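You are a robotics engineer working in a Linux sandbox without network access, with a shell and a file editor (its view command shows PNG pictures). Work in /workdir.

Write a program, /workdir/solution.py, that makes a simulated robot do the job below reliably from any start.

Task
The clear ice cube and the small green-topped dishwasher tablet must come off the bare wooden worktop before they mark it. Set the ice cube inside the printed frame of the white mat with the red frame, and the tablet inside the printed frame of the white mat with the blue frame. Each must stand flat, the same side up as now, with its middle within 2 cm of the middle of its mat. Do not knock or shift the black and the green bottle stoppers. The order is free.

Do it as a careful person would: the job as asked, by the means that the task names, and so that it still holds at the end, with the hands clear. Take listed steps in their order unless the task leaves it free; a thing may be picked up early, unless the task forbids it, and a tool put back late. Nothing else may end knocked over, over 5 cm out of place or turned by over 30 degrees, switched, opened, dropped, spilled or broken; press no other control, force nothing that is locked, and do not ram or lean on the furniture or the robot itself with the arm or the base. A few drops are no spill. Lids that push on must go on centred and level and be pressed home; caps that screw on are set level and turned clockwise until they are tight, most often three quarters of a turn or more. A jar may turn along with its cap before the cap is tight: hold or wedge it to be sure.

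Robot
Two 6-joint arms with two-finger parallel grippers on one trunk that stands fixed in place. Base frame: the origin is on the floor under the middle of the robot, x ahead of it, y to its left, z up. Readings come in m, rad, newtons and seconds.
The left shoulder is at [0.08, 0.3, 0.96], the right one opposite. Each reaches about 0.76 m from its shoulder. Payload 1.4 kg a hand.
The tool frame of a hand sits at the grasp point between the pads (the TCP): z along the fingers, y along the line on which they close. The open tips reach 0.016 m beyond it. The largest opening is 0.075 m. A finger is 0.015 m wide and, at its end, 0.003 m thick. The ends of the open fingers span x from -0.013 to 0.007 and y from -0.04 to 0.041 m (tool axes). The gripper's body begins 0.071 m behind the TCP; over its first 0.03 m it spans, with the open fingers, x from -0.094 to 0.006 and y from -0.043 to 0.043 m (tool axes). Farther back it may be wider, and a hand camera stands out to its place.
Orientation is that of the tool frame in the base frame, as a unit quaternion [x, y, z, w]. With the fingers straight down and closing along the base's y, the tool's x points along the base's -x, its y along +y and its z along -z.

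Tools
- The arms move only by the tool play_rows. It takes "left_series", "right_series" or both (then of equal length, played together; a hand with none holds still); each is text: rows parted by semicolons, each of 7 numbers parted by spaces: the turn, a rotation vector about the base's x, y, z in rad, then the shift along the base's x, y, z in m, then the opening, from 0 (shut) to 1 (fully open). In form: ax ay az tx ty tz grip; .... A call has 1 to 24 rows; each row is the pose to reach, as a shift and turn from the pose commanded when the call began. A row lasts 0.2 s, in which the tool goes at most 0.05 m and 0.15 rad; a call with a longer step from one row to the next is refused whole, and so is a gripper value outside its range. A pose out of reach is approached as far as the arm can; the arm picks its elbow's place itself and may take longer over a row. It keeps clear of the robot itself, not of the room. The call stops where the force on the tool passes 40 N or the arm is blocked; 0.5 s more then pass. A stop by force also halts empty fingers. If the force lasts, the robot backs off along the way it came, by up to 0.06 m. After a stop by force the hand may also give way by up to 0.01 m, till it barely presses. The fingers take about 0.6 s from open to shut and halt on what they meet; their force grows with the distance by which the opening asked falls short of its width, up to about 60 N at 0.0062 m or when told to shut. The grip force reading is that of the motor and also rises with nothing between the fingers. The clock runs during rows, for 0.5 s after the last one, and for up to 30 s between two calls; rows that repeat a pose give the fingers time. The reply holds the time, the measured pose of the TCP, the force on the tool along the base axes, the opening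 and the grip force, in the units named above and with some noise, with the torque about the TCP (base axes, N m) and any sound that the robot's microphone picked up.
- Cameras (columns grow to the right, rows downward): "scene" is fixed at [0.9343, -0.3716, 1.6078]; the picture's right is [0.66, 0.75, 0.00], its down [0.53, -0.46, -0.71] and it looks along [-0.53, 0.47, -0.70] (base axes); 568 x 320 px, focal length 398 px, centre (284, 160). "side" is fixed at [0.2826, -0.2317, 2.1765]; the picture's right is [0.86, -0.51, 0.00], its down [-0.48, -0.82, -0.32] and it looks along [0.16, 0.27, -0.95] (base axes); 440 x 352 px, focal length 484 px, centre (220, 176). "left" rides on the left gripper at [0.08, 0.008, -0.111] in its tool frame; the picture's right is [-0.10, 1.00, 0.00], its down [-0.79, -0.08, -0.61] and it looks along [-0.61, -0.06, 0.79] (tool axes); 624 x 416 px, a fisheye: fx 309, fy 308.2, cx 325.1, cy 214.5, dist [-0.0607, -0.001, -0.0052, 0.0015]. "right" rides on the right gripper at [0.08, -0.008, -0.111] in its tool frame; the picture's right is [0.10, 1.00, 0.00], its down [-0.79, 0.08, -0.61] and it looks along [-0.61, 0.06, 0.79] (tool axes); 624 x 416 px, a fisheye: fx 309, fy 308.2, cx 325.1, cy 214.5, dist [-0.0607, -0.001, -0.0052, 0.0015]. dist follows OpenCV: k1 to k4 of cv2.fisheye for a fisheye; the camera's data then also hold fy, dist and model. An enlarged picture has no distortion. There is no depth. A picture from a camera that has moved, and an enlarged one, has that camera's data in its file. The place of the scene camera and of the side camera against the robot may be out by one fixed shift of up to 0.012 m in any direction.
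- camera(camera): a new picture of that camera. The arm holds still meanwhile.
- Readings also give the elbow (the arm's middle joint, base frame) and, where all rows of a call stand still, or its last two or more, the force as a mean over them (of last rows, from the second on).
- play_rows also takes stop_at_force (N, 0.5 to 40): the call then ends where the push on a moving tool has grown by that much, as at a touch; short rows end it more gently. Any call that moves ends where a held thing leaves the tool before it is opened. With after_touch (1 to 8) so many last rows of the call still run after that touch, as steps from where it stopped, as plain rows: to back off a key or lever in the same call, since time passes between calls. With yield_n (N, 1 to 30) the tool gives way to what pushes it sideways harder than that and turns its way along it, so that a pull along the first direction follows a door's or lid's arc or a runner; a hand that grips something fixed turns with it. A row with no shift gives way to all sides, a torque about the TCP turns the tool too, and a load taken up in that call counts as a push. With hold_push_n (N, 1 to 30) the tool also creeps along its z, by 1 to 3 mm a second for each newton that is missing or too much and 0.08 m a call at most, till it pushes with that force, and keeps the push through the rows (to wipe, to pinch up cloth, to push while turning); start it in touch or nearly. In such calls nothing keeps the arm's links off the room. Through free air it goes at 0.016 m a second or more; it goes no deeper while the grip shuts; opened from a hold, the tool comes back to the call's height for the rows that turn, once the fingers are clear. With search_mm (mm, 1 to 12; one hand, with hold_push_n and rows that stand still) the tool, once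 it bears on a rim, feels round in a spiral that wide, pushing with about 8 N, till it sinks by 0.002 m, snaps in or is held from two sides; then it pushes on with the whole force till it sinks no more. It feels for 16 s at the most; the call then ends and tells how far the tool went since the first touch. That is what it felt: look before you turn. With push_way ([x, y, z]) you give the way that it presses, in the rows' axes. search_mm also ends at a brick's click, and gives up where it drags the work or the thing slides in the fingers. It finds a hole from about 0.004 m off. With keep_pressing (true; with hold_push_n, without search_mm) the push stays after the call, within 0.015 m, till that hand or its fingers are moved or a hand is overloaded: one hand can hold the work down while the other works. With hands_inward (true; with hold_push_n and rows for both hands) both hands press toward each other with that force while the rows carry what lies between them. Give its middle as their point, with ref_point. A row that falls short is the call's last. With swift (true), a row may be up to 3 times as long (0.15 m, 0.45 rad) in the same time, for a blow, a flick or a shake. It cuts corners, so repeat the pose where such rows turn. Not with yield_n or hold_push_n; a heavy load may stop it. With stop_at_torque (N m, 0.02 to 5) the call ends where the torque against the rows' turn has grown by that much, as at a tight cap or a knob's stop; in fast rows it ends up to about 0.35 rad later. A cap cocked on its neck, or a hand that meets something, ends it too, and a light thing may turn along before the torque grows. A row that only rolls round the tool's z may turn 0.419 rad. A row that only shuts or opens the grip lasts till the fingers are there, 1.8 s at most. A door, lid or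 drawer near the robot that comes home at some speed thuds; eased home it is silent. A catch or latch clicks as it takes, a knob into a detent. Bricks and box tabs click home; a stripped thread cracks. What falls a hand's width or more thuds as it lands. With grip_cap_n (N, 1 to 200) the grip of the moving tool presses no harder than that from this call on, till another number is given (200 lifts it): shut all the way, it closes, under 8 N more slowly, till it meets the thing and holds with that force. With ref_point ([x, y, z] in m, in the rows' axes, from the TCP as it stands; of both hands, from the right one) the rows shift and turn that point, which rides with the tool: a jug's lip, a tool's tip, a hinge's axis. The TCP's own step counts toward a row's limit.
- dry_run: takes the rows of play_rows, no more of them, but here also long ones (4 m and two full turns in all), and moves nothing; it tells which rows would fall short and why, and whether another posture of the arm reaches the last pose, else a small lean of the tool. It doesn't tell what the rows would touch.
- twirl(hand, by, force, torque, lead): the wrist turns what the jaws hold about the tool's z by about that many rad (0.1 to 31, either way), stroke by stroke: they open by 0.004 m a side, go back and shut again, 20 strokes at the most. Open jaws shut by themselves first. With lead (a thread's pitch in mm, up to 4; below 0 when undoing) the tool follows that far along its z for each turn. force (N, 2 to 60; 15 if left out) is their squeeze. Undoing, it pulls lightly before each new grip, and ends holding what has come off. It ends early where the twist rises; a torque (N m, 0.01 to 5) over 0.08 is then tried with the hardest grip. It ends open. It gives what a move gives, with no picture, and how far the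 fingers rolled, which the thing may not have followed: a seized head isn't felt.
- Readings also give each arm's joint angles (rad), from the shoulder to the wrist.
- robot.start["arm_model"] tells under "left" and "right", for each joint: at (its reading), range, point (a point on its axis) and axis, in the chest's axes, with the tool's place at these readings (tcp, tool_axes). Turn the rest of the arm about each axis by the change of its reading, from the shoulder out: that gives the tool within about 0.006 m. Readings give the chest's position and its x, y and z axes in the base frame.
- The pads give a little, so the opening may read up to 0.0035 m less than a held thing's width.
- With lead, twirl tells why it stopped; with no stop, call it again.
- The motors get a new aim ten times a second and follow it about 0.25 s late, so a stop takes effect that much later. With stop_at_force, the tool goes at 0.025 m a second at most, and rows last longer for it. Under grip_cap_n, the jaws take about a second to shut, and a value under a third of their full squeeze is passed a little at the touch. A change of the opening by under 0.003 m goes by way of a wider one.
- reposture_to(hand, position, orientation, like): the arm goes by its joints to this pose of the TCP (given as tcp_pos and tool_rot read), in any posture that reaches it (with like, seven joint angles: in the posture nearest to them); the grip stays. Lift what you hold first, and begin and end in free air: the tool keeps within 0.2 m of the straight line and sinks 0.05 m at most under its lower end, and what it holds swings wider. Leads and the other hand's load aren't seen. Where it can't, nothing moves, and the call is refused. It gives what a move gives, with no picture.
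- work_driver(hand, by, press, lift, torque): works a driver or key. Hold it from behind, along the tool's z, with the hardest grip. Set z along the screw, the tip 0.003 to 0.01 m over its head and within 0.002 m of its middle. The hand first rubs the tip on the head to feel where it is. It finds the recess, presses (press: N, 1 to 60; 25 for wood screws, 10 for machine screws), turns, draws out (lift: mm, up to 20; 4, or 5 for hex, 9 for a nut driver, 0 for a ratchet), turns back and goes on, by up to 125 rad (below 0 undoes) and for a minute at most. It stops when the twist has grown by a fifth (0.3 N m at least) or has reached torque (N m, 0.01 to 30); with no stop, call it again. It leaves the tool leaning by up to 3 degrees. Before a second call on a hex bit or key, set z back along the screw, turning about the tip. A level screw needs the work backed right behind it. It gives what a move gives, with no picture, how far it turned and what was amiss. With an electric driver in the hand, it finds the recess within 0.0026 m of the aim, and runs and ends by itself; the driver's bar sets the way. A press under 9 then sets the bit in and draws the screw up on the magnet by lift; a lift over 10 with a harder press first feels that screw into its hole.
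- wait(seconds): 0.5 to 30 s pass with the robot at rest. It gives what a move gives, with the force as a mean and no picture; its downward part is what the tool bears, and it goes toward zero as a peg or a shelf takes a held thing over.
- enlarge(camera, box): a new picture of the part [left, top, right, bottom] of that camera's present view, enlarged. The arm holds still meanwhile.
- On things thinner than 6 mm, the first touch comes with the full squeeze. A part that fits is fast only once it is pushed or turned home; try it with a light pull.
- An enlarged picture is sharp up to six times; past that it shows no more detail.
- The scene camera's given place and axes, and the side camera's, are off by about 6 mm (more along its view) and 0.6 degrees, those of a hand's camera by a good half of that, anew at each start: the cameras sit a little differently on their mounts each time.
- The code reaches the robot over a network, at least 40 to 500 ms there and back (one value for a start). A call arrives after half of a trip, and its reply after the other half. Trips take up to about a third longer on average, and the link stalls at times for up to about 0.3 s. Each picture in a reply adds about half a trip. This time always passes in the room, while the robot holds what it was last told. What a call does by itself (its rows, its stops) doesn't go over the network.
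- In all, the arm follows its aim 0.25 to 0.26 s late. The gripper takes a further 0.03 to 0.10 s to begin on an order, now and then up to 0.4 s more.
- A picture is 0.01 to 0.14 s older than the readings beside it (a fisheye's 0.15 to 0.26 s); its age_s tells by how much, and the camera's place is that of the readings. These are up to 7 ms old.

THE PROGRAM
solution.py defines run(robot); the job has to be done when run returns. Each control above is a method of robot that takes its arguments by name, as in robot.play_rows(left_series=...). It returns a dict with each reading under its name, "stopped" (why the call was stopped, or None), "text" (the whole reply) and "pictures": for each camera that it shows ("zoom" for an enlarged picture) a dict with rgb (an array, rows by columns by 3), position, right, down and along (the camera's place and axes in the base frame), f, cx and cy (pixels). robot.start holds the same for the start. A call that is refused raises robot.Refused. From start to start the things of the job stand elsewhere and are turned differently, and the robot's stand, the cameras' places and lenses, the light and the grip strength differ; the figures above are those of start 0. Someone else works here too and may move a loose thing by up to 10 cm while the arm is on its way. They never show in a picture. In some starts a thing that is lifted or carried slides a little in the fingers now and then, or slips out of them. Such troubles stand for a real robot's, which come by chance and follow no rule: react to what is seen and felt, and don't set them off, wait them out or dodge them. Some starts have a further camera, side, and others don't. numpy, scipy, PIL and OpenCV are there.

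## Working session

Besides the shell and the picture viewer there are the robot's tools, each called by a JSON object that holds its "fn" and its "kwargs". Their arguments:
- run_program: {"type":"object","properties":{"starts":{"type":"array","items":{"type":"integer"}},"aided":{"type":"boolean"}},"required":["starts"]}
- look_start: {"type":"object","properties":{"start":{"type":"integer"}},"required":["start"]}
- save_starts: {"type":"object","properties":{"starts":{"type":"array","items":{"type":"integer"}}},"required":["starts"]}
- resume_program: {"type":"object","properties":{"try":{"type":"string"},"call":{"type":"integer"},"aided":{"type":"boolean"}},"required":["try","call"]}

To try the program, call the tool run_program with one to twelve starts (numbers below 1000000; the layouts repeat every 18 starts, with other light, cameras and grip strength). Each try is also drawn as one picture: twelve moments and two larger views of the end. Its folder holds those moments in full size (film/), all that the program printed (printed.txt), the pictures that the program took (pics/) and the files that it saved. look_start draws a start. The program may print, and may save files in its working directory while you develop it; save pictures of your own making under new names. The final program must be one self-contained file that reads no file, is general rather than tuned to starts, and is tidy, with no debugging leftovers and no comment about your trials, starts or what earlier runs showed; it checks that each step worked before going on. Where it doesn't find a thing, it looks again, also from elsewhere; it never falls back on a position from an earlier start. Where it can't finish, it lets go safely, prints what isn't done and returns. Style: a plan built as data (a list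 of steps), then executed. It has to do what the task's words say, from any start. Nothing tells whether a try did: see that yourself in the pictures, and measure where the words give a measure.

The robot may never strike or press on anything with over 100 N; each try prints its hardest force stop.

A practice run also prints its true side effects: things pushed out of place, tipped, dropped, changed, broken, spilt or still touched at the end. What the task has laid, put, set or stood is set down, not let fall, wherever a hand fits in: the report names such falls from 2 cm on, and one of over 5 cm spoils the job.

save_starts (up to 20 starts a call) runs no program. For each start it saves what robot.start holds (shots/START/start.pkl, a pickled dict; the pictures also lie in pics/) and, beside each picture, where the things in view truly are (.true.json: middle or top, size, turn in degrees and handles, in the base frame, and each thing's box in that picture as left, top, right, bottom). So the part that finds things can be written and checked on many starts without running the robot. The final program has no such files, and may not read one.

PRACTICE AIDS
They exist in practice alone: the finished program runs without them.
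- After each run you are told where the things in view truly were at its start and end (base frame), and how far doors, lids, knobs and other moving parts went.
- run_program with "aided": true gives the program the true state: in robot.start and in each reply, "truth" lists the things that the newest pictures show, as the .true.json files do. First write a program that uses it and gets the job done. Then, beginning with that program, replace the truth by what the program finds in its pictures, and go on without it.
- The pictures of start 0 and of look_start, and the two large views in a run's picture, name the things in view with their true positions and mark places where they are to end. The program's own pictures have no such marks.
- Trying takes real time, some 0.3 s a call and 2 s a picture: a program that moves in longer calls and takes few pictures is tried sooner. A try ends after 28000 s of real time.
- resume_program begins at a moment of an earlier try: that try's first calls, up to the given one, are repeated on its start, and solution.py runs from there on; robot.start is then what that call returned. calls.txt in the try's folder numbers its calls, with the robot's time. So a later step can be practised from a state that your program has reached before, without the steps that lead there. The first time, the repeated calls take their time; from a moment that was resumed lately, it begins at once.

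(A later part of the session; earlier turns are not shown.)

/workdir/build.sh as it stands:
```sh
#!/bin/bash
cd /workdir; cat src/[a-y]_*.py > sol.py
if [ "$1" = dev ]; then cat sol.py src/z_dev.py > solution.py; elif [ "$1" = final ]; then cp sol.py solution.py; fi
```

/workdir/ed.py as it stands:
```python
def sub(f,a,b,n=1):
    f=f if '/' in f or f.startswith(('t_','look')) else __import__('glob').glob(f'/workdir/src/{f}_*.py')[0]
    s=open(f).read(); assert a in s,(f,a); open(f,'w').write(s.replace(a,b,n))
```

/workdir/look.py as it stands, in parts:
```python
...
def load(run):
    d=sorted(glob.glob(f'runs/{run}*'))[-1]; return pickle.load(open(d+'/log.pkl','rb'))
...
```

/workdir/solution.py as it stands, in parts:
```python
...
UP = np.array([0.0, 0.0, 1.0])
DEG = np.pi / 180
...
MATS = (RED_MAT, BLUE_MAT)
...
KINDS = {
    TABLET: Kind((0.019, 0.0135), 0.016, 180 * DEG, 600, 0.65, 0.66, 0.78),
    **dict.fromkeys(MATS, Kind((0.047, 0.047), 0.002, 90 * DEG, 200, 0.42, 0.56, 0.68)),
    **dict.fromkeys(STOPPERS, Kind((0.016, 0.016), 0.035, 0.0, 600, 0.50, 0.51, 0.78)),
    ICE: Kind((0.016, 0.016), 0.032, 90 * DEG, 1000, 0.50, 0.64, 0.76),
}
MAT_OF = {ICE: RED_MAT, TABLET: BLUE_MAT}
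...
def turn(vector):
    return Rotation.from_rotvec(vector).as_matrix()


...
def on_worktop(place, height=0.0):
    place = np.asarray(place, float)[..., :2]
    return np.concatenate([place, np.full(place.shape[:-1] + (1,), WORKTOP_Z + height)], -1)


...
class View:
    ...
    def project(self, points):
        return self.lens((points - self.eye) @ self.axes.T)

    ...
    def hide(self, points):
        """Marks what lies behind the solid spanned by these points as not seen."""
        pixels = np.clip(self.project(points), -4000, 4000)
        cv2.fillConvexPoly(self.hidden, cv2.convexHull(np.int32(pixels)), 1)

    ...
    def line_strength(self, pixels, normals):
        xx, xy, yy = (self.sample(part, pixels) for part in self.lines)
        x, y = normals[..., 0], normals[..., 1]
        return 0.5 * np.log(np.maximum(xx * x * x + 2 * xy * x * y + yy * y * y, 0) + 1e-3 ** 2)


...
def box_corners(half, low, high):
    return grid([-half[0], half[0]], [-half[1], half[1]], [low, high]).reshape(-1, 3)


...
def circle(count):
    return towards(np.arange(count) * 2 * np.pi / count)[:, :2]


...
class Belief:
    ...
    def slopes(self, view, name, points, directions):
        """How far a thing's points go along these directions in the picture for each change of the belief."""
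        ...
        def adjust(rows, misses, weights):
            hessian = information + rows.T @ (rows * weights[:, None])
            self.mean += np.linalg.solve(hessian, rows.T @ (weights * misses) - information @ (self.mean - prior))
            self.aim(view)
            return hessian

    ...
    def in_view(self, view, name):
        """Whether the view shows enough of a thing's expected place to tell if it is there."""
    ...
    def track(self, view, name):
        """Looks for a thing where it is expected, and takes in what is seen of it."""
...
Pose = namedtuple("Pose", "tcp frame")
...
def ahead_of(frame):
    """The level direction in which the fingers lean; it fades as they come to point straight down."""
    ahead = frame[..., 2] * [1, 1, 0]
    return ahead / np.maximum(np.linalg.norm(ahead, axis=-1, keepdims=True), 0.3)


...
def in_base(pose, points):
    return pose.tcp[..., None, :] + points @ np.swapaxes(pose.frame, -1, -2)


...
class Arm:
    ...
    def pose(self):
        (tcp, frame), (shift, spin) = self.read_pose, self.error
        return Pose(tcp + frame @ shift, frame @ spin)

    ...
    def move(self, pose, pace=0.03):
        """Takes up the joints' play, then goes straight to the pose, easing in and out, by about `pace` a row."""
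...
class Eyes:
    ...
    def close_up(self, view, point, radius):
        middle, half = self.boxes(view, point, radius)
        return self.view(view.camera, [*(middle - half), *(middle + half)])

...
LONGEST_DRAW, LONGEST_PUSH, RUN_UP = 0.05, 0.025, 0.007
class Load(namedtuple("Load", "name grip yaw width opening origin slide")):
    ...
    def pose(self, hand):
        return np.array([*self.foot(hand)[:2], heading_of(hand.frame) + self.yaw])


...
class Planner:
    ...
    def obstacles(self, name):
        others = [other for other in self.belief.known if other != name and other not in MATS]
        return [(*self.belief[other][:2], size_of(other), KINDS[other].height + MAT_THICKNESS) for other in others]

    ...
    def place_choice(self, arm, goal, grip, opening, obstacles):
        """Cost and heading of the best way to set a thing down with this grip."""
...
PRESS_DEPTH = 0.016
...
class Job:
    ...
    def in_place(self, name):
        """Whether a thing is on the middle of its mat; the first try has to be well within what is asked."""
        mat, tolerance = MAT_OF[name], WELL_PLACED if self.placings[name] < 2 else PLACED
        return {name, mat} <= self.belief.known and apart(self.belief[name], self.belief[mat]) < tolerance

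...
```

```bash
cd /workdir && python - <<'E'
from ed import sub
sub('c', '''        outside = np.maximum(view.line_strength(pixels + step, normals), view.line_strength(pixels + 1.6 * step, normals))
''', '''        outside = np.maximum(*(view.line_strength(pixels + share * step, normals) for share in (1.0, 1.6)))
''')
sub('d', '''            adjust(self.slopes(view, name, points, directions), np.sum((goal - view.project(points)) * directions, -1), np.ones(4))
''', '''            misses = np.sum((goal - view.project(points)) * directions, -1)
            adjust(self.slopes(view, name, points, directions), misses, np.ones(4))
''')
sub('e', '''                view.hide(in_base(pose, (part.reshape(-1, 1, 3) + box_corners((0.002, 0.002), -0.002, 0.002)).reshape(-1, 3)))
''', '''                padded = part.reshape(-1, 1, 3) + box_corners((0.002, 0.002), -0.002, 0.002)
                view.hide(in_base(pose, padded.reshape(-1, 3)))
''')
sub('g', '''        stands = [(thing, self.belief[thing]) for thing in self.belief.known & set(MATS) | {name}] + self.belief.sightings
        rims = [pose[:2] + KINDS[thing].half[1] * circle(12) for thing, pose in stands]
''', '''        stands = [(thing, self.belief[thing]) for thing in self.belief.known & set(MATS) | {name}]
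        rims = [pose[:2] + KINDS[thing].half[1] * circle(12) for thing, pose in stands + self.belief.sightings]
''')
sub('g', '''            touch, way = on_worktop(place) - (to_edge + RUN_UP) * forward, (RUN_UP + min(distance, LONGEST_PUSH)) * forward
''', '''            touch = on_worktop(place) - (to_edge + RUN_UP) * forward
            way = (RUN_UP + min(distance, LONGEST_PUSH)) * forward
''')
sub('h', '''            cost, self.heading = self.planner.place_choice(arm, goal, arm.load.grip, arm.load.opening, self.planner.obstacles(name))
''', '''            obstacles = self.planner.obstacles(name)
            cost, self.heading = self.planner.place_choice(arm, goal, arm.load.grip, arm.load.opening, obstacles)
''')
sub('h', '''            arm.move(Pose(pose.tcp - PRESS_DEPTH * UP, turn(3 * DEG * np.cross(UP, ahead_of(pose.frame))) @ pose.frame), 0.005)
''', '''            dipped = turn(3 * DEG * np.cross(UP, ahead_of(pose.frame))) @ pose.frame
            arm.move(Pose(pose.tcp - PRESS_DEPTH * UP, dipped), 0.005)
''')
sub('h', '''        for camera in self.eyes.fixed:
            view = self.eyes.close_up(self.eyes.view(camera), on_worktop(self.belief[name]), 0.08)
            if all(self.belief.in_view(view, thing) and self.belief.track(view, thing) for thing in (MAT_OF[name], name)):
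''', '''        belief = self.belief
        for camera in self.eyes.fixed:
            view = self.eyes.close_up(self.eyes.view(camera), on_worktop(belief[name]), 0.08)
            if all(belief.in_view(view, thing) and belief.track(view, thing) for thing in (MAT_OF[name], name)):
''')
sub('h', '''        print(f"The {name} stands on the {mat}." if job.in_place(name) else f"Not done: the {name} is not on the {mat}.")
''', '''        if job.in_place(name):
            print(f"The {name} stands on the {mat}.")
        else:
            print(f"Not done: the {name} is not on the middle of the {mat}.")
''')
E
./build.sh final; awk 'length>120 {print FILENAME":"FNR": "length}' solution.py; python -c "import solution"; grep -n -i "start\b\|trial\|run 0\|debug\|open(" solution.py | head -20; wc solution.py; md5sum solution.py
```

```text
582:def way_between(start, end):
583:    return np.r_[Rotation.from_matrix(end.frame @ start.frame.T).as_rotvec(), end.tcp - start.tcp]
614:        self.readings = robot.start
619:        view, pose = View(robot.start["pictures"][side], side), self.read_pose
623:        self.model = model = robot.start["arm_model"][side]
624:        self.chest = chest = np.array(robot.start["chest position"])
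831:        self.fixed = [camera for camera in ("scene", "side") if camera in robot.start["pictures"]]
1204:        """The hand's pose at the start of a stroke that slides a thing towards `end`, and the way from there.
1234:        start = arm.pose
1237:        headings = heading_of(start.frame) + shares * wrap(heading_of(end.frame) - heading_of(start.frame))
1242:            first = np.array([*start.tcp[:2], last[2]])
 1583  9249 80420 solution.py
820ed6c24461307f396735e08d2d1b5c  solution.py
```

{"fn": "run_program", "kwargs": {"starts": [200,201,202,203,204,205,206,207,208,209,210,211]}}

```text
start 200: the program ran to its end; ended at 117 s after 95 calls; force stops 0; side effects: none; picture: runs/026_start200/film.png
truly, at the start (base frame, m): ice cube middle [0.524, 0.23, 0.926], turned -179.0 degrees; beer mat middle [0.562, 0.34, 0.911], turned -1.0 degrees; dishwasher tablet middle [0.603, 0.029, 0.918], turned -83.0 degrees; beer mat middle [0.658, -0.166, 0.911], turned -41.0 degrees; bottle stopper middle [0.725, 0.308, 0.927], turned 42.0 degrees; bottle stopper middle [0.636, 0.088, 0.927], turned 107.0 degrees; top left service counter drawer middle [0.722, 0.139, 0.779], slid to -0.0 (shut 0.0, open 0.475); second left service counter drawer middle [0.722, 0.139, 0.635], slid to 0.0 (shut 0.0, open 0.475)
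truly, at the end (base frame, m): ice cube middle [0.563, 0.34, 0.928], turned -176.0 degrees; beer mat middle [0.562, 0.34, 0.911], turned -1.0 degrees; dishwasher tablet middle [0.654, -0.17, 0.92], turned -79.0 degrees; beer mat middle [0.658, -0.166, 0.911], turned -41.0 degrees; bottle stopper middle [0.725, 0.308, 0.927], turned 42.0 degrees; bottle stopper middle [0.636, 0.088, 0.927], turned 107.0 degrees
truly, parts that move: top left service counter drawer slides from 0 (shut) to 475 (open) mm: -0 at the start, -0 to -0 on the way, -0 at the end; second left service counter drawer slides from 0 (shut) to 475 (open) mm: 0 at the start, 0 to 0 on the way, 0 at the end; spray bottle trigger turns from 0 (shut) to 20 (open) degrees: -0 at the start, -0 to -0 on the way, -0 at the end
Setback: the ice cube is not where it was.
The ice cube stands on the red-framed mat.
The tablet stands on the blue-framed mat.

start 201: the program ran to its end; ended at 444 s after 236 calls; force stops 0; side effects: none; picture: runs/026_start201/film.png
truly, at the start (base frame, m): ice cube middle [0.619, 0.181, 0.926], turned 76.0 degrees; beer mat middle [0.836, 0.244, 0.911], turned 73.0 degrees; dishwasher tablet middle [0.621, 0.127, 0.918], turned 14.0 degrees; beer mat middle [0.647, -0.082, 0.911], turned -94.0 degrees; bottle stopper middle [0.802, 0.027, 0.927], turned 28.0 degrees; bottle stopper middle [0.955, -0.073, 0.927], turned -96.0 degrees
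truly, at the end (base frame, m): ice cube middle [0.813, 0.245, 0.928], turned 96.0 degrees; beer mat middle [0.819, 0.245, 0.911], turned 87.0 degrees; dishwasher tablet middle [0.644, -0.084, 0.92], turned -69.0 degrees; beer mat middle [0.647, -0.082, 0.911], turned -94.0 degrees; bottle stopper middle [0.802, 0.027, 0.927], turned 28.0 degrees; bottle stopper middle [0.955, -0.073, 0.927], turned -96.0 degrees
truly, parts that move: top left service counter drawer slides from 0 (shut) to 475 (open) mm: -0 at the start, -0 to -0 on the way, -0 at the end; spray bottle trigger turns from 0 (shut) to 20 (open) degrees: -0 at the start, -0 to -0 on the way, -0 at the end; second left service counter drawer slides from 0 (shut) to 475 (open) mm: 0 at the start, 0 to 0 on the way, 0 at the end
Setback: the left arm was stopped: stopped in row 6 (left hand): the held thing left the tool; the commanded pose is now the measured one.
The ice cube stands on the red-framed mat.
The tablet stands on the blue-framed mat.

start 202: the program ran to its end; ended at 178 s after 123 calls; force stops 0; side effects: none; picture: runs/026_start202/film.png
truly, at the start (base frame, m): ice cube middle [0.605, 0.153, 0.926], turned 45.0 degrees; beer mat middle [0.534, 0.31, 0.911], turned 79.0 degrees; dishwasher tablet middle [0.535, 0.034, 0.918], turned 121.0 degrees; beer mat middle [0.653, -0.085, 0.911], turned 74.0 degrees; bottle stopper middle [0.789, 0.22, 0.927], turned 88.0 degrees; bottle stopper middle [0.68, 0.07, 0.927], turned 152.0 degrees; top left service counter drawer middle [0.722, 0.139, 0.779], slid to -0.0 (shut 0.0, open 0.475); second left service counter drawer middle [0.722, 0.139, 0.635], slid to 0.0 (shut 0.0, open 0.475)
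truly, at the end (base frame, m): ice cube middle [0.537, 0.311, 0.928], turned 92.0 degrees; beer mat middle [0.534, 0.31, 0.911], turned 79.0 degrees; dishwasher tablet middle [0.656, -0.087, 0.92], turned 110.0 degrees; beer mat middle [0.66, -0.083, 0.911], turned 74.0 degrees; bottle stopper middle [0.789, 0.22, 0.927], turned 88.0 degrees; bottle stopper middle [0.68, 0.07, 0.927], turned 152.0 degrees
truly, parts that move: top left service counter drawer slides from 0 (shut) to 475 (open) mm: -0 at the start, -0 to -0 on the way, -0 at the end; second left service counter drawer slides from 0 (shut) to 475 (open) mm: 0 at the start, 0 to 0 on the way, 0 at the end; spray bottle trigger turns from 0 (shut) to 20 (open) degrees: -0 at the start, -0 to -0 on the way, -0 at the end
The ice cube stands on the red-framed mat.
The tablet stands on the blue-framed mat.

start 203: the program ran to its end; ended at 137 s after 107 calls; force stops 0; side effects: none; picture: runs/026_start203/film.png
truly, at the start (base frame, m): ice cube middle [0.46, 0.039, 0.926], turned 96.0 degrees; beer mat middle [0.542, 0.26, 0.911], turned 100.0 degrees; dishwasher tablet middle [0.568, -0.054, 0.918], turned -157.0 degrees; beer mat middle [0.681, -0.156, 0.911], turned -28.0 degrees; bottle stopper middle [0.728, 0.235, 0.927], turned 103.0 degrees; bottle stopper middle [0.625, 0.072, 0.927], turned 78.0 degrees; top left service counter drawer middle [0.622, 0.139, 0.779], slid to -0.0 (shut 0.0, open 0.475); second left service counter drawer middle [0.622, 0.139, 0.635], slid to 0.0 (shut 0.0, open 0.475)
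truly, at the end (base frame, m): ice cube middle [0.54, 0.259, 0.928], turned 86.0 degrees; beer mat middle [0.542, 0.26, 0.911], turned 100.0 degrees; dishwasher tablet middle [0.681, -0.158, 0.92], turned -167.0 degrees; beer mat middle [0.681, -0.156, 0.911], turned -28.0 degrees; bottle stopper middle [0.728, 0.235, 0.927], turned 103.0 degrees; bottle stopper middle [0.625, 0.072, 0.927], turned 78.0 degrees; top left service counter drawer middle [0.622, 0.139, 0.779], slid to -0.0 (shut 0.0, open 0.475)
truly, parts that move: top left service counter drawer slides from 0 (shut) to 475 (open) mm: -0 at the start, -0 to -0 on the way, -0 at the end; second left service counter drawer slides from 0 (shut) to 475 (open) mm: 0 at the start, 0 to 0 on the way, 0 at the end; spray bottle trigger turns from 0 (shut) to 20 (open) degrees: -0 at the start, -0 to -0 on the way, -0 at the end; tap spout turns from 0 (shut) to 60 (open) degrees: 0 at the start, 0 to 0 on the way, 0 at the end
The ice cube stands on the red-framed mat.
The tablet stands on the blue-framed mat.

start 204: the program ran to its end; ended at 179 s after 156 calls; force stops 0; side effects: none; picture: runs/026_start204/film.png
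truly, at the start (base frame, m): ice cube middle [0.667, 0.059, 0.926], turned 126.0 degrees; beer mat middle [0.636, 0.191, 0.911], turned -89.0 degrees; dishwasher tablet middle [0.6, -0.049, 0.918], turned 121.0 degrees; beer mat middle [0.693, -0.254, 0.911], turned -100.0 degrees; bottle stopper middle [0.787, 0.127, 0.927], turned -94.0 degrees; bottle stopper middle [0.81, -0.272, 0.927], turned 38.0 degrees
truly, at the end (base frame, m): ice cube middle [0.635, 0.192, 0.928], turned -38.0 degrees; beer mat middle [0.636, 0.191, 0.911], turned -89.0 degrees; dishwasher tablet middle [0.696, -0.255, 0.92], turned 94.0 degrees; beer mat middle [0.698, -0.254, 0.911], turned -100.0 degrees; bottle stopper middle [0.787, 0.127, 0.927], turned -94.0 degrees; bottle stopper middle [0.81, -0.272, 0.927], turned 38.0 degrees
truly, parts that move: top left service counter drawer slides from 0 (shut) to 475 (open) mm: -0 at the start, -0 to -0 on the way, -0 at the end; second left service counter drawer slides from 0 (shut) to 475 (open) mm: 0 at the start, 0 to 0 on the way, 0 at the end; spray bottle trigger turns from 0 (shut) to 20 (open) degrees: -0 at the start, -0 to -0 on the way, -0 at the end
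Setback: the ice cube has slid to the fingertips.
Setback: the ice cube has slid to the fingertips.
The ice cube stands on the red-framed mat.
The tablet stands on the blue-framed mat.

start 205: the program ran to its end; ended at 122 s after 95 calls; force stops 0; side effects: none; picture: runs/026_start205/film.png
truly, at the start (base frame, m): ice cube middle [0.544, 0.144, 0.926], turned 136.0 degrees; beer mat middle [0.575, 0.26, 0.911], turned -103.0 degrees; dishwasher tablet middle [0.575, -0.051, 0.918], turned -119.0 degrees; beer mat middle [0.605, -0.204, 0.911], turned -2.0 degrees; bottle stopper middle [0.677, 0.263, 0.927], turned -63.0 degrees; bottle stopper middle [0.674, -0.036, 0.927], turned -77.0 degrees; top left service counter drawer middle [0.722, 0.039, 0.779], slid to -0.0 (shut 0.0, open 0.475)
truly, at the end (base frame, m): ice cube middle [0.574, 0.261, 0.928], turned 177.0 degrees; beer mat middle [0.575, 0.26, 0.911], turned -103.0 degrees; dishwasher tablet middle [0.602, -0.208, 0.92], turned -171.0 degrees; beer mat middle [0.605, -0.204, 0.911], turned -2.0 degrees; bottle stopper middle [0.677, 0.263, 0.927], turned -63.0 degrees; bottle stopper middle [0.674, -0.036, 0.927], turned -77.0 degrees
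truly, parts that move: top left service counter drawer slides from 0 (shut) to 475 (open) mm: -0 at the start, -0 to -0 on the way, -0 at the end; spray bottle trigger turns from 0 (shut) to 20 (open) degrees: -0 at the start, -0 to -0 on the way, -0 at the end; second left service counter drawer slides from 0 (shut) to 475 (open) mm: 0 at the start, 0 to 0 on the way, 0 at the end
The ice cube stands on the red-framed mat.
The tablet stands on the blue-framed mat.

start 206: the program ran to its end; ended at 96 s after 85 calls; force stops 0; side effects: none; picture: runs/026_start206/film.png
truly, at the start (base frame, m): ice cube middle [0.547, -0.378, 0.926], turned 79.0 degrees; beer mat middle [0.57, -0.219, 0.911], turned 164.0 degrees; dishwasher tablet middle [0.457, -0.282, 0.918], turned -98.0 degrees; beer mat middle [0.47, -0.468, 0.911], turned -19.0 degrees; bottle stopper middle [0.674, -0.429, 0.927], turned -179.0 degrees; bottle stopper middle [0.425, -0.606, 0.927], turned 125.0 degrees
truly, at the end (base frame, m): ice cube middle [0.571, -0.217, 0.928], turned 99.0 degrees; beer mat middle [0.57, -0.219, 0.911], turned 164.0 degrees; dishwasher tablet middle [0.469, -0.472, 0.92], turned -114.0 degrees; beer mat middle [0.47, -0.468, 0.911], turned -19.0 degrees; bottle stopper middle [0.674, -0.429, 0.927], turned -179.0 degrees; bottle stopper middle [0.425, -0.606, 0.927], turned 125.0 degrees; top left service counter drawer middle [0.609, -0.412, 0.779], slid to -0.0 (shut 0.0, open 0.475)
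truly, parts that move: top left service counter drawer slides from 0 (shut) to 475 (open) mm: -0 at the start, -0 to -0 on the way, -0 at the end; spray bottle trigger turns from 0 (shut) to 20 (open) degrees: -0 at the start, -0 to -0 on the way, -0 at the end; second left service counter drawer slides from 0 (shut) to 475 (open) mm: 0 at the start, 0 to 0 on the way, 0 at the end; third left service counter drawer slides from 0 (shut) to 475 (open) mm: 0 at the start, 0 to 0 on the way, 0 at the end
The ice cube stands on the red-framed mat.
The tablet stands on the blue-framed mat.

start 207: the program ran to its end; ended at 100 s after 77 calls; force stops 0; side effects: none; picture: runs/026_start207/film.png
truly, at the start (base frame, m): ice cube middle [0.614, 0.056, 0.926], turned 101.0 degrees; beer mat middle [0.654, 0.163, 0.911], turned -108.0 degrees; dishwasher tablet middle [0.575, -0.16, 0.918], turned -93.0 degrees; beer mat middle [0.608, -0.235, 0.911], turned -4.0 degrees; bottle stopper middle [0.668, -0.051, 0.927], turned 1.0 degrees; bottle stopper middle [0.731, -0.227, 0.927], turned -118.0 degrees
truly, at the end (base frame, m): ice cube middle [0.656, 0.165, 0.928], turned 79.0 degrees; beer mat middle [0.654, 0.163, 0.911], turned -108.0 degrees; dishwasher tablet middle [0.608, -0.236, 0.92], turned -83.0 degrees; beer mat middle [0.608, -0.235, 0.911], turned -4.0 degrees; bottle stopper middle [0.668, -0.051, 0.927], turned 1.0 degrees; bottle stopper middle [0.731, -0.227, 0.927], turned -118.0 degrees
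truly, parts that move: top left service counter drawer slides from 0 (shut) to 475 (open) mm: -0 at the start, -0 to -0 on the way, -0 at the end; spray bottle trigger turns from 0 (shut) to 20 (open) degrees: -0 at the start, -0 to -0 on the way, -0 at the end; second left service counter drawer slides from 0 (shut) to 475 (open) mm: 0 at the start, 0 to 0 on the way, 0 at the end
The ice cube stands on the red-framed mat.
The tablet stands on the blue-framed mat.

start 208: the program ran to its end; ended at 136 s after 113 calls; force stops 0; side effects: none; picture: runs/026_start208/film.png
truly, at the start (base frame, m): ice cube middle [0.583, 0.031, 0.926], turned -57.0 degrees; beer mat middle [0.494, 0.104, 0.911], turned -46.0 degrees; dishwasher tablet middle [0.477, -0.158, 0.918], turned 74.0 degrees; beer mat middle [0.596, -0.063, 0.911], turned -36.0 degrees; bottle stopper middle [0.602, 0.104, 0.927], turned 4.0 degrees; bottle stopper middle [0.666, -0.265, 0.927], turned -132.0 degrees; paper bag middle [0.67, 0.48, 1.025]; top left service counter drawer middle [0.672, -0.111, 0.779], slid to -0.0 (shut 0.0, open 0.475); bottle cooler door middle [0.435, 0.484, 0.498], turned to 0.0 degrees (shut 0.0, open 112.0)
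truly, at the end (base frame, m): ice cube middle [0.491, 0.105, 0.928], turned -47.0 degrees; beer mat middle [0.494, 0.104, 0.911], turned -46.0 degrees; dishwasher tablet middle [0.592, -0.061, 0.92], turned 113.0 degrees; beer mat middle [0.596, -0.063, 0.911], turned -36.0 degrees; bottle stopper middle [0.602, 0.104, 0.927], turned 4.0 degrees; bottle stopper middle [0.666, -0.265, 0.927], turned -132.0 degrees; paper bag middle [0.67, 0.48, 1.025]; bottle cooler door middle [0.435, 0.484, 0.498], turned to 0.0 degrees (shut 0.0, open 112.0)
truly, parts that move: top left service counter drawer slides from 0 (shut) to 475 (open) mm: -0 at the start, -0 to -0 on the way, -0 at the end; bottle cooler door turns from 0 (shut) to 112 (open) degrees: 0 at the start, 0 to 0 on the way, 0 at the end; spray bottle trigger turns from 0 (shut) to 20 (open) degrees: -0 at the start, -0 to -0 on the way, -0 at the end; second left service counter drawer slides from 0 (shut) to 475 (open) mm: 0 at the start, 0 to 0 on the way, 0 at the end
Setback: the ice cube has slid to the fingertips.
Setback: the tablet is not where it was.
The ice cube stands on the red-framed mat.
The tablet stands on the blue-framed mat.

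start 209: the program ran to its end; ended at 189 s after 119 calls; force stops 0; side effects: none; picture: runs/026_start209/film.png
truly, at the start (base frame, m): ice cube middle [0.729, 0.171, 0.926], turned -15.0 degrees; beer mat middle [0.584, 0.281, 0.911], turned -14.0 degrees; dishwasher tablet middle [0.547, 0.188, 0.918], turned 23.0 degrees; beer mat middle [0.594, -0.01, 0.911], turned 65.0 degrees; bottle stopper middle [0.812, 0.271, 0.927], turned -136.0 degrees; bottle stopper middle [0.701, 0.092, 0.927], turned -69.0 degrees; top left service counter drawer middle [0.772, 0.089, 0.779], slid to -0.0 (shut 0.0, open 0.475)
truly, at the end (base frame, m): ice cube middle [0.585, 0.282, 0.928], turned -2.0 degrees; beer mat middle [0.584, 0.281, 0.911], turned -14.0 degrees; dishwasher tablet middle [0.594, -0.01, 0.92], turned -31.0 degrees; beer mat middle [0.594, -0.01, 0.911], turned 65.0 degrees; bottle stopper middle [0.812, 0.271, 0.927], turned -136.0 degrees; bottle stopper middle [0.701, 0.092, 0.927], turned -69.0 degrees
truly, parts that move: top left service counter drawer slides from 0 (shut) to 475 (open) mm: -0 at the start, -0 to -0 on the way, -0 at the end; second left service counter drawer slides from 0 (shut) to 475 (open) mm: 0 at the start, 0 to 0 on the way, 0 at the end; spray bottle trigger turns from 0 (shut) to 20 (open) degrees: -0 at the start, -0 to -0 on the way, -0 at the end; third left service counter drawer slides from 0 (shut) to 475 (open) mm: 0 at the start, 0 to 0 on the way, 0 at the end
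Setback: the ice cube has slid to the fingertips.
The ice cube stands on the red-framed mat.
The tablet stands on the blue-framed mat.

start 210: the program ran to its end; ended at 136 s after 116 calls; force stops 0; side effects: none; picture: runs/026_start210/film.png
truly, at the start (base frame, m): ice cube middle [0.59, -0.063, 0.926], turned 154.0 degrees; beer mat middle [0.667, 0.242, 0.911], turned 156.0 degrees; dishwasher tablet middle [0.628, -0.137, 0.918], turned -152.0 degrees; beer mat middle [0.656, -0.233, 0.913], turned 84.0 degrees; bottle stopper middle [0.869, 0.051, 0.927], turned 73.0 degrees; bottle stopper middle [0.882, -0.224, 0.927], turned -80.0 degrees
truly, at the end (base frame, m): ice cube middle [0.671, 0.243, 0.928], turned 175.0 degrees; beer mat middle [0.667, 0.242, 0.911], turned 156.0 degrees; dishwasher tablet middle [0.654, -0.234, 0.922], turned -173.0 degrees; beer mat middle [0.657, -0.233, 0.913], turned 84.0 degrees; bottle stopper middle [0.869, 0.051, 0.927], turned 73.0 degrees; bottle stopper middle [0.882, -0.224, 0.927], turned -80.0 degrees
truly, parts that move: top left service counter drawer slides from 0 (shut) to 475 (open) mm: -0 at the start, -0 to -0 on the way, -0 at the end; second left service counter drawer slides from 0 (shut) to 475 (open) mm: 0 at the start, 0 to 0 on the way, 0 at the end; spray bottle trigger turns from 0 (shut) to 20 (open) degrees: -0 at the start, -0 to -0 on the way, -0 at the end
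Setback: the ice cube is not where it was.
The ice cube stands on the red-framed mat.
The tablet stands on the blue-framed mat.

start 211: the program ran to its end; ended at 122 s after 89 calls; force stops 0; side effects: none; picture: runs/026_start211/film.png
truly, at the start (base frame, m): ice cube middle [0.631, 0.087, 0.926], turned 39.0 degrees; beer mat middle [0.463, 0.089, 0.911], turned 55.0 degrees; dishwasher tablet middle [0.475, -0.172, 0.918], turned 59.0 degrees; beer mat middle [0.722, -0.185, 0.911], turned 61.0 degrees; bottle stopper middle [0.683, -0.028, 0.927], turned 5.0 degrees; bottle stopper middle [0.672, -0.314, 0.927], turned -54.0 degrees; paper bag middle [0.57, 0.58, 1.025]
truly, at the end (base frame, m): ice cube middle [0.461, 0.087, 0.928], turned 61.0 degrees; beer mat middle [0.463, 0.089, 0.911], turned 55.0 degrees; dishwasher tablet middle [0.712, -0.185, 0.92], turned 11.0 degrees; beer mat middle [0.722, -0.185, 0.911], turned 61.0 degrees; bottle stopper middle [0.683, -0.028, 0.927], turned 5.0 degrees; bottle stopper middle [0.672, -0.314, 0.927], turned -54.0 degrees; paper bag middle [0.57, 0.58, 1.025]
truly, parts that move: spray bottle trigger turns from 0 (shut) to 20 (open) degrees: -0 at the start, -0 to -0 on the way, -0 at the end; top left service counter drawer slides from 0 (shut) to 475 (open) mm: -0 at the start, -0 to -0 on the way, -0 at the end; second left service counter drawer slides from 0 (shut) to 475 (open) mm: 0 at the start, 0 to 0 on the way, 0 at the end; tasting light switch turns from -25 (shut) to 25 (open) degrees: 25 at the start, 25 to 25 on the way, 25 at the end; third left service counter drawer slides from 0 (shut) to 475 (open) mm: 0 at the start, 0 to 0 on the way, 0 at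 the end; counter light switch turns from -25 (shut) to 25 (open) degrees: 25 at the start, 25 to 25 on the way, 25 at the end; aisle light switch turns from -25 (shut) to 25 (open) degrees: 25 at the start, 25 to 25 on the way, 25 at the end
The ice cube stands on the red-framed mat.
The tablet stands on the blue-framed mat.
```

View /workdir/runs/026_start201/film.png

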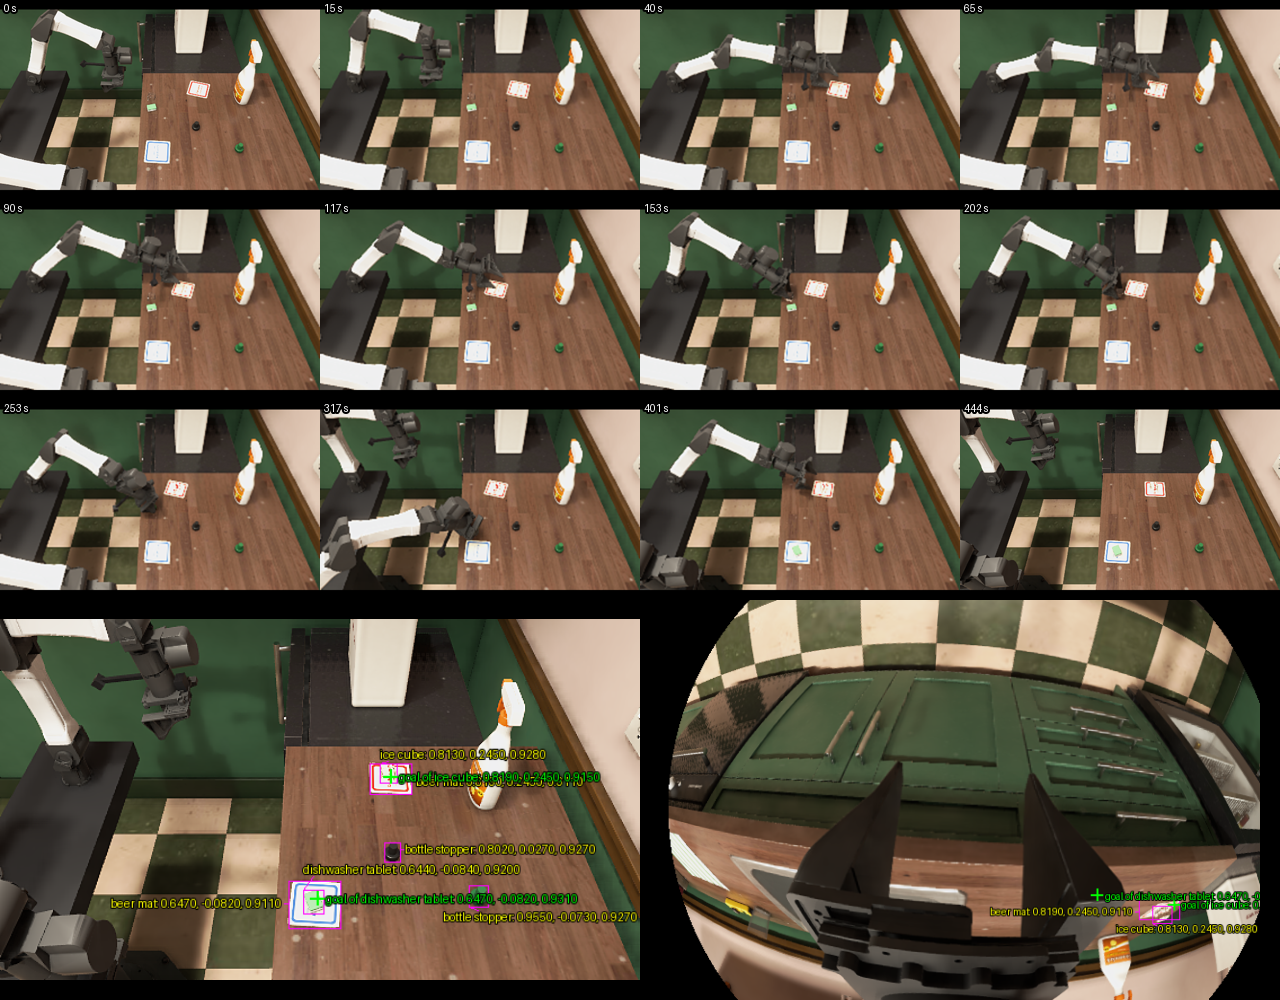

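View /workdir/runs/026_start204/film.png

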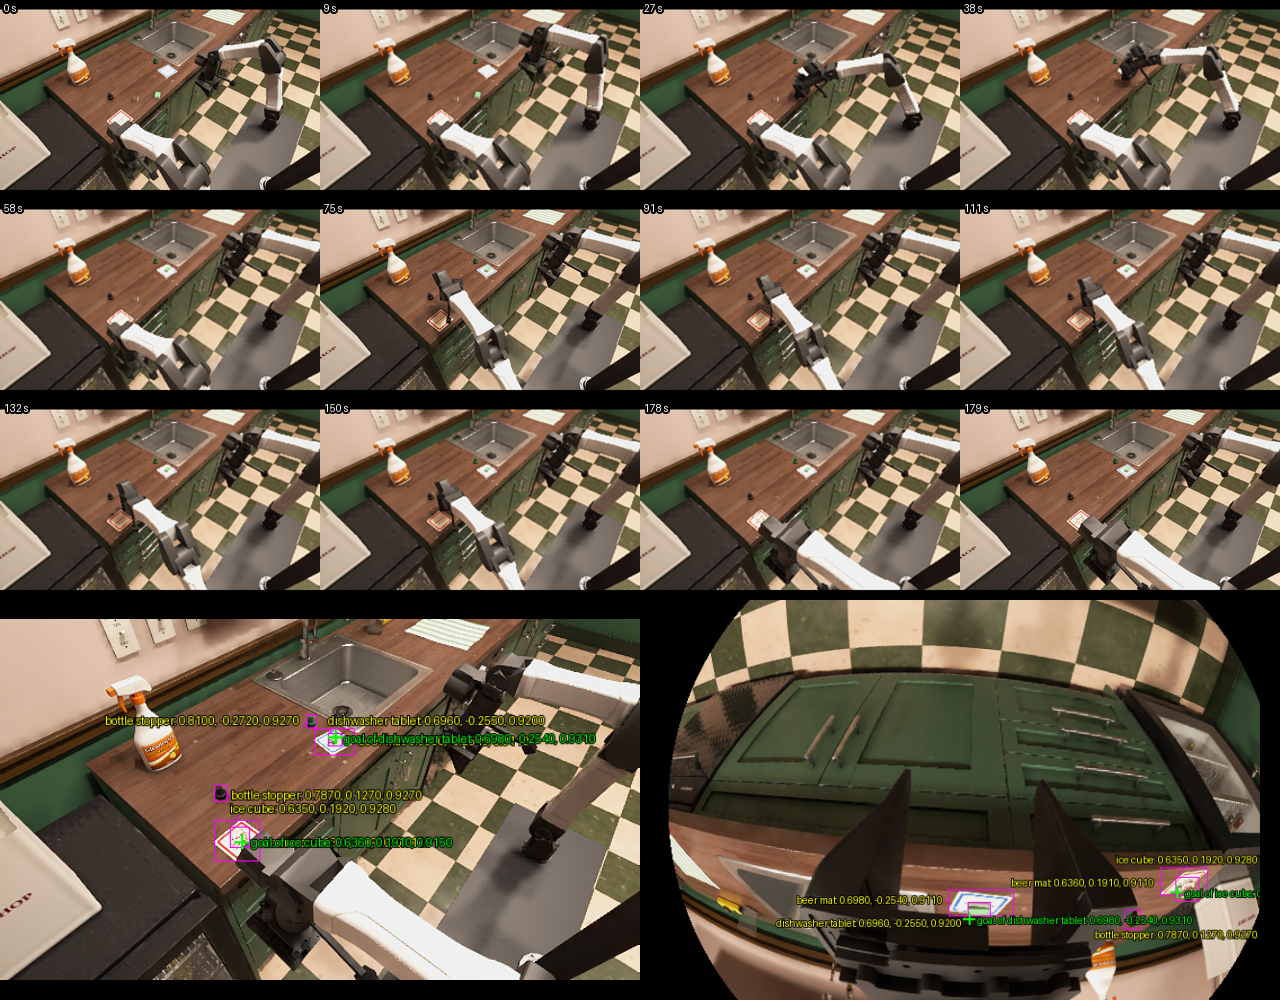

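```bash
cd /workdir && ls runs/026_start201 runs/026_start201/film; ls runs/026_start201/pics | wc -l; grep -n -i "left the tool\|thud\|sound" runs/026_start201/calls.txt | cut -c1-200 | head; sed -n 1,5p runs/026_start201/calls.txt | cut -c1-200; df -h /workdir | tail -1
```

```text
runs/026_start201:
calls.txt
film
film.png
pics
printed.txt
solution.py

runs/026_start201/film:
00_0s.png
01_15s.png
02_40s.png
03_65s.png
04_90s.png
05_117s.png
06_153s.png
07_202s.png
08_253s.png
09_317s.png
10_401s.png
11_444s.png
206
1 0.3 s camera
2 2.3 s camera
3 3.2 s enlarge
4 4.2 s enlarge
5 5.0 s enlarge
/dev/vda        252G   14G   68G  17% /
```

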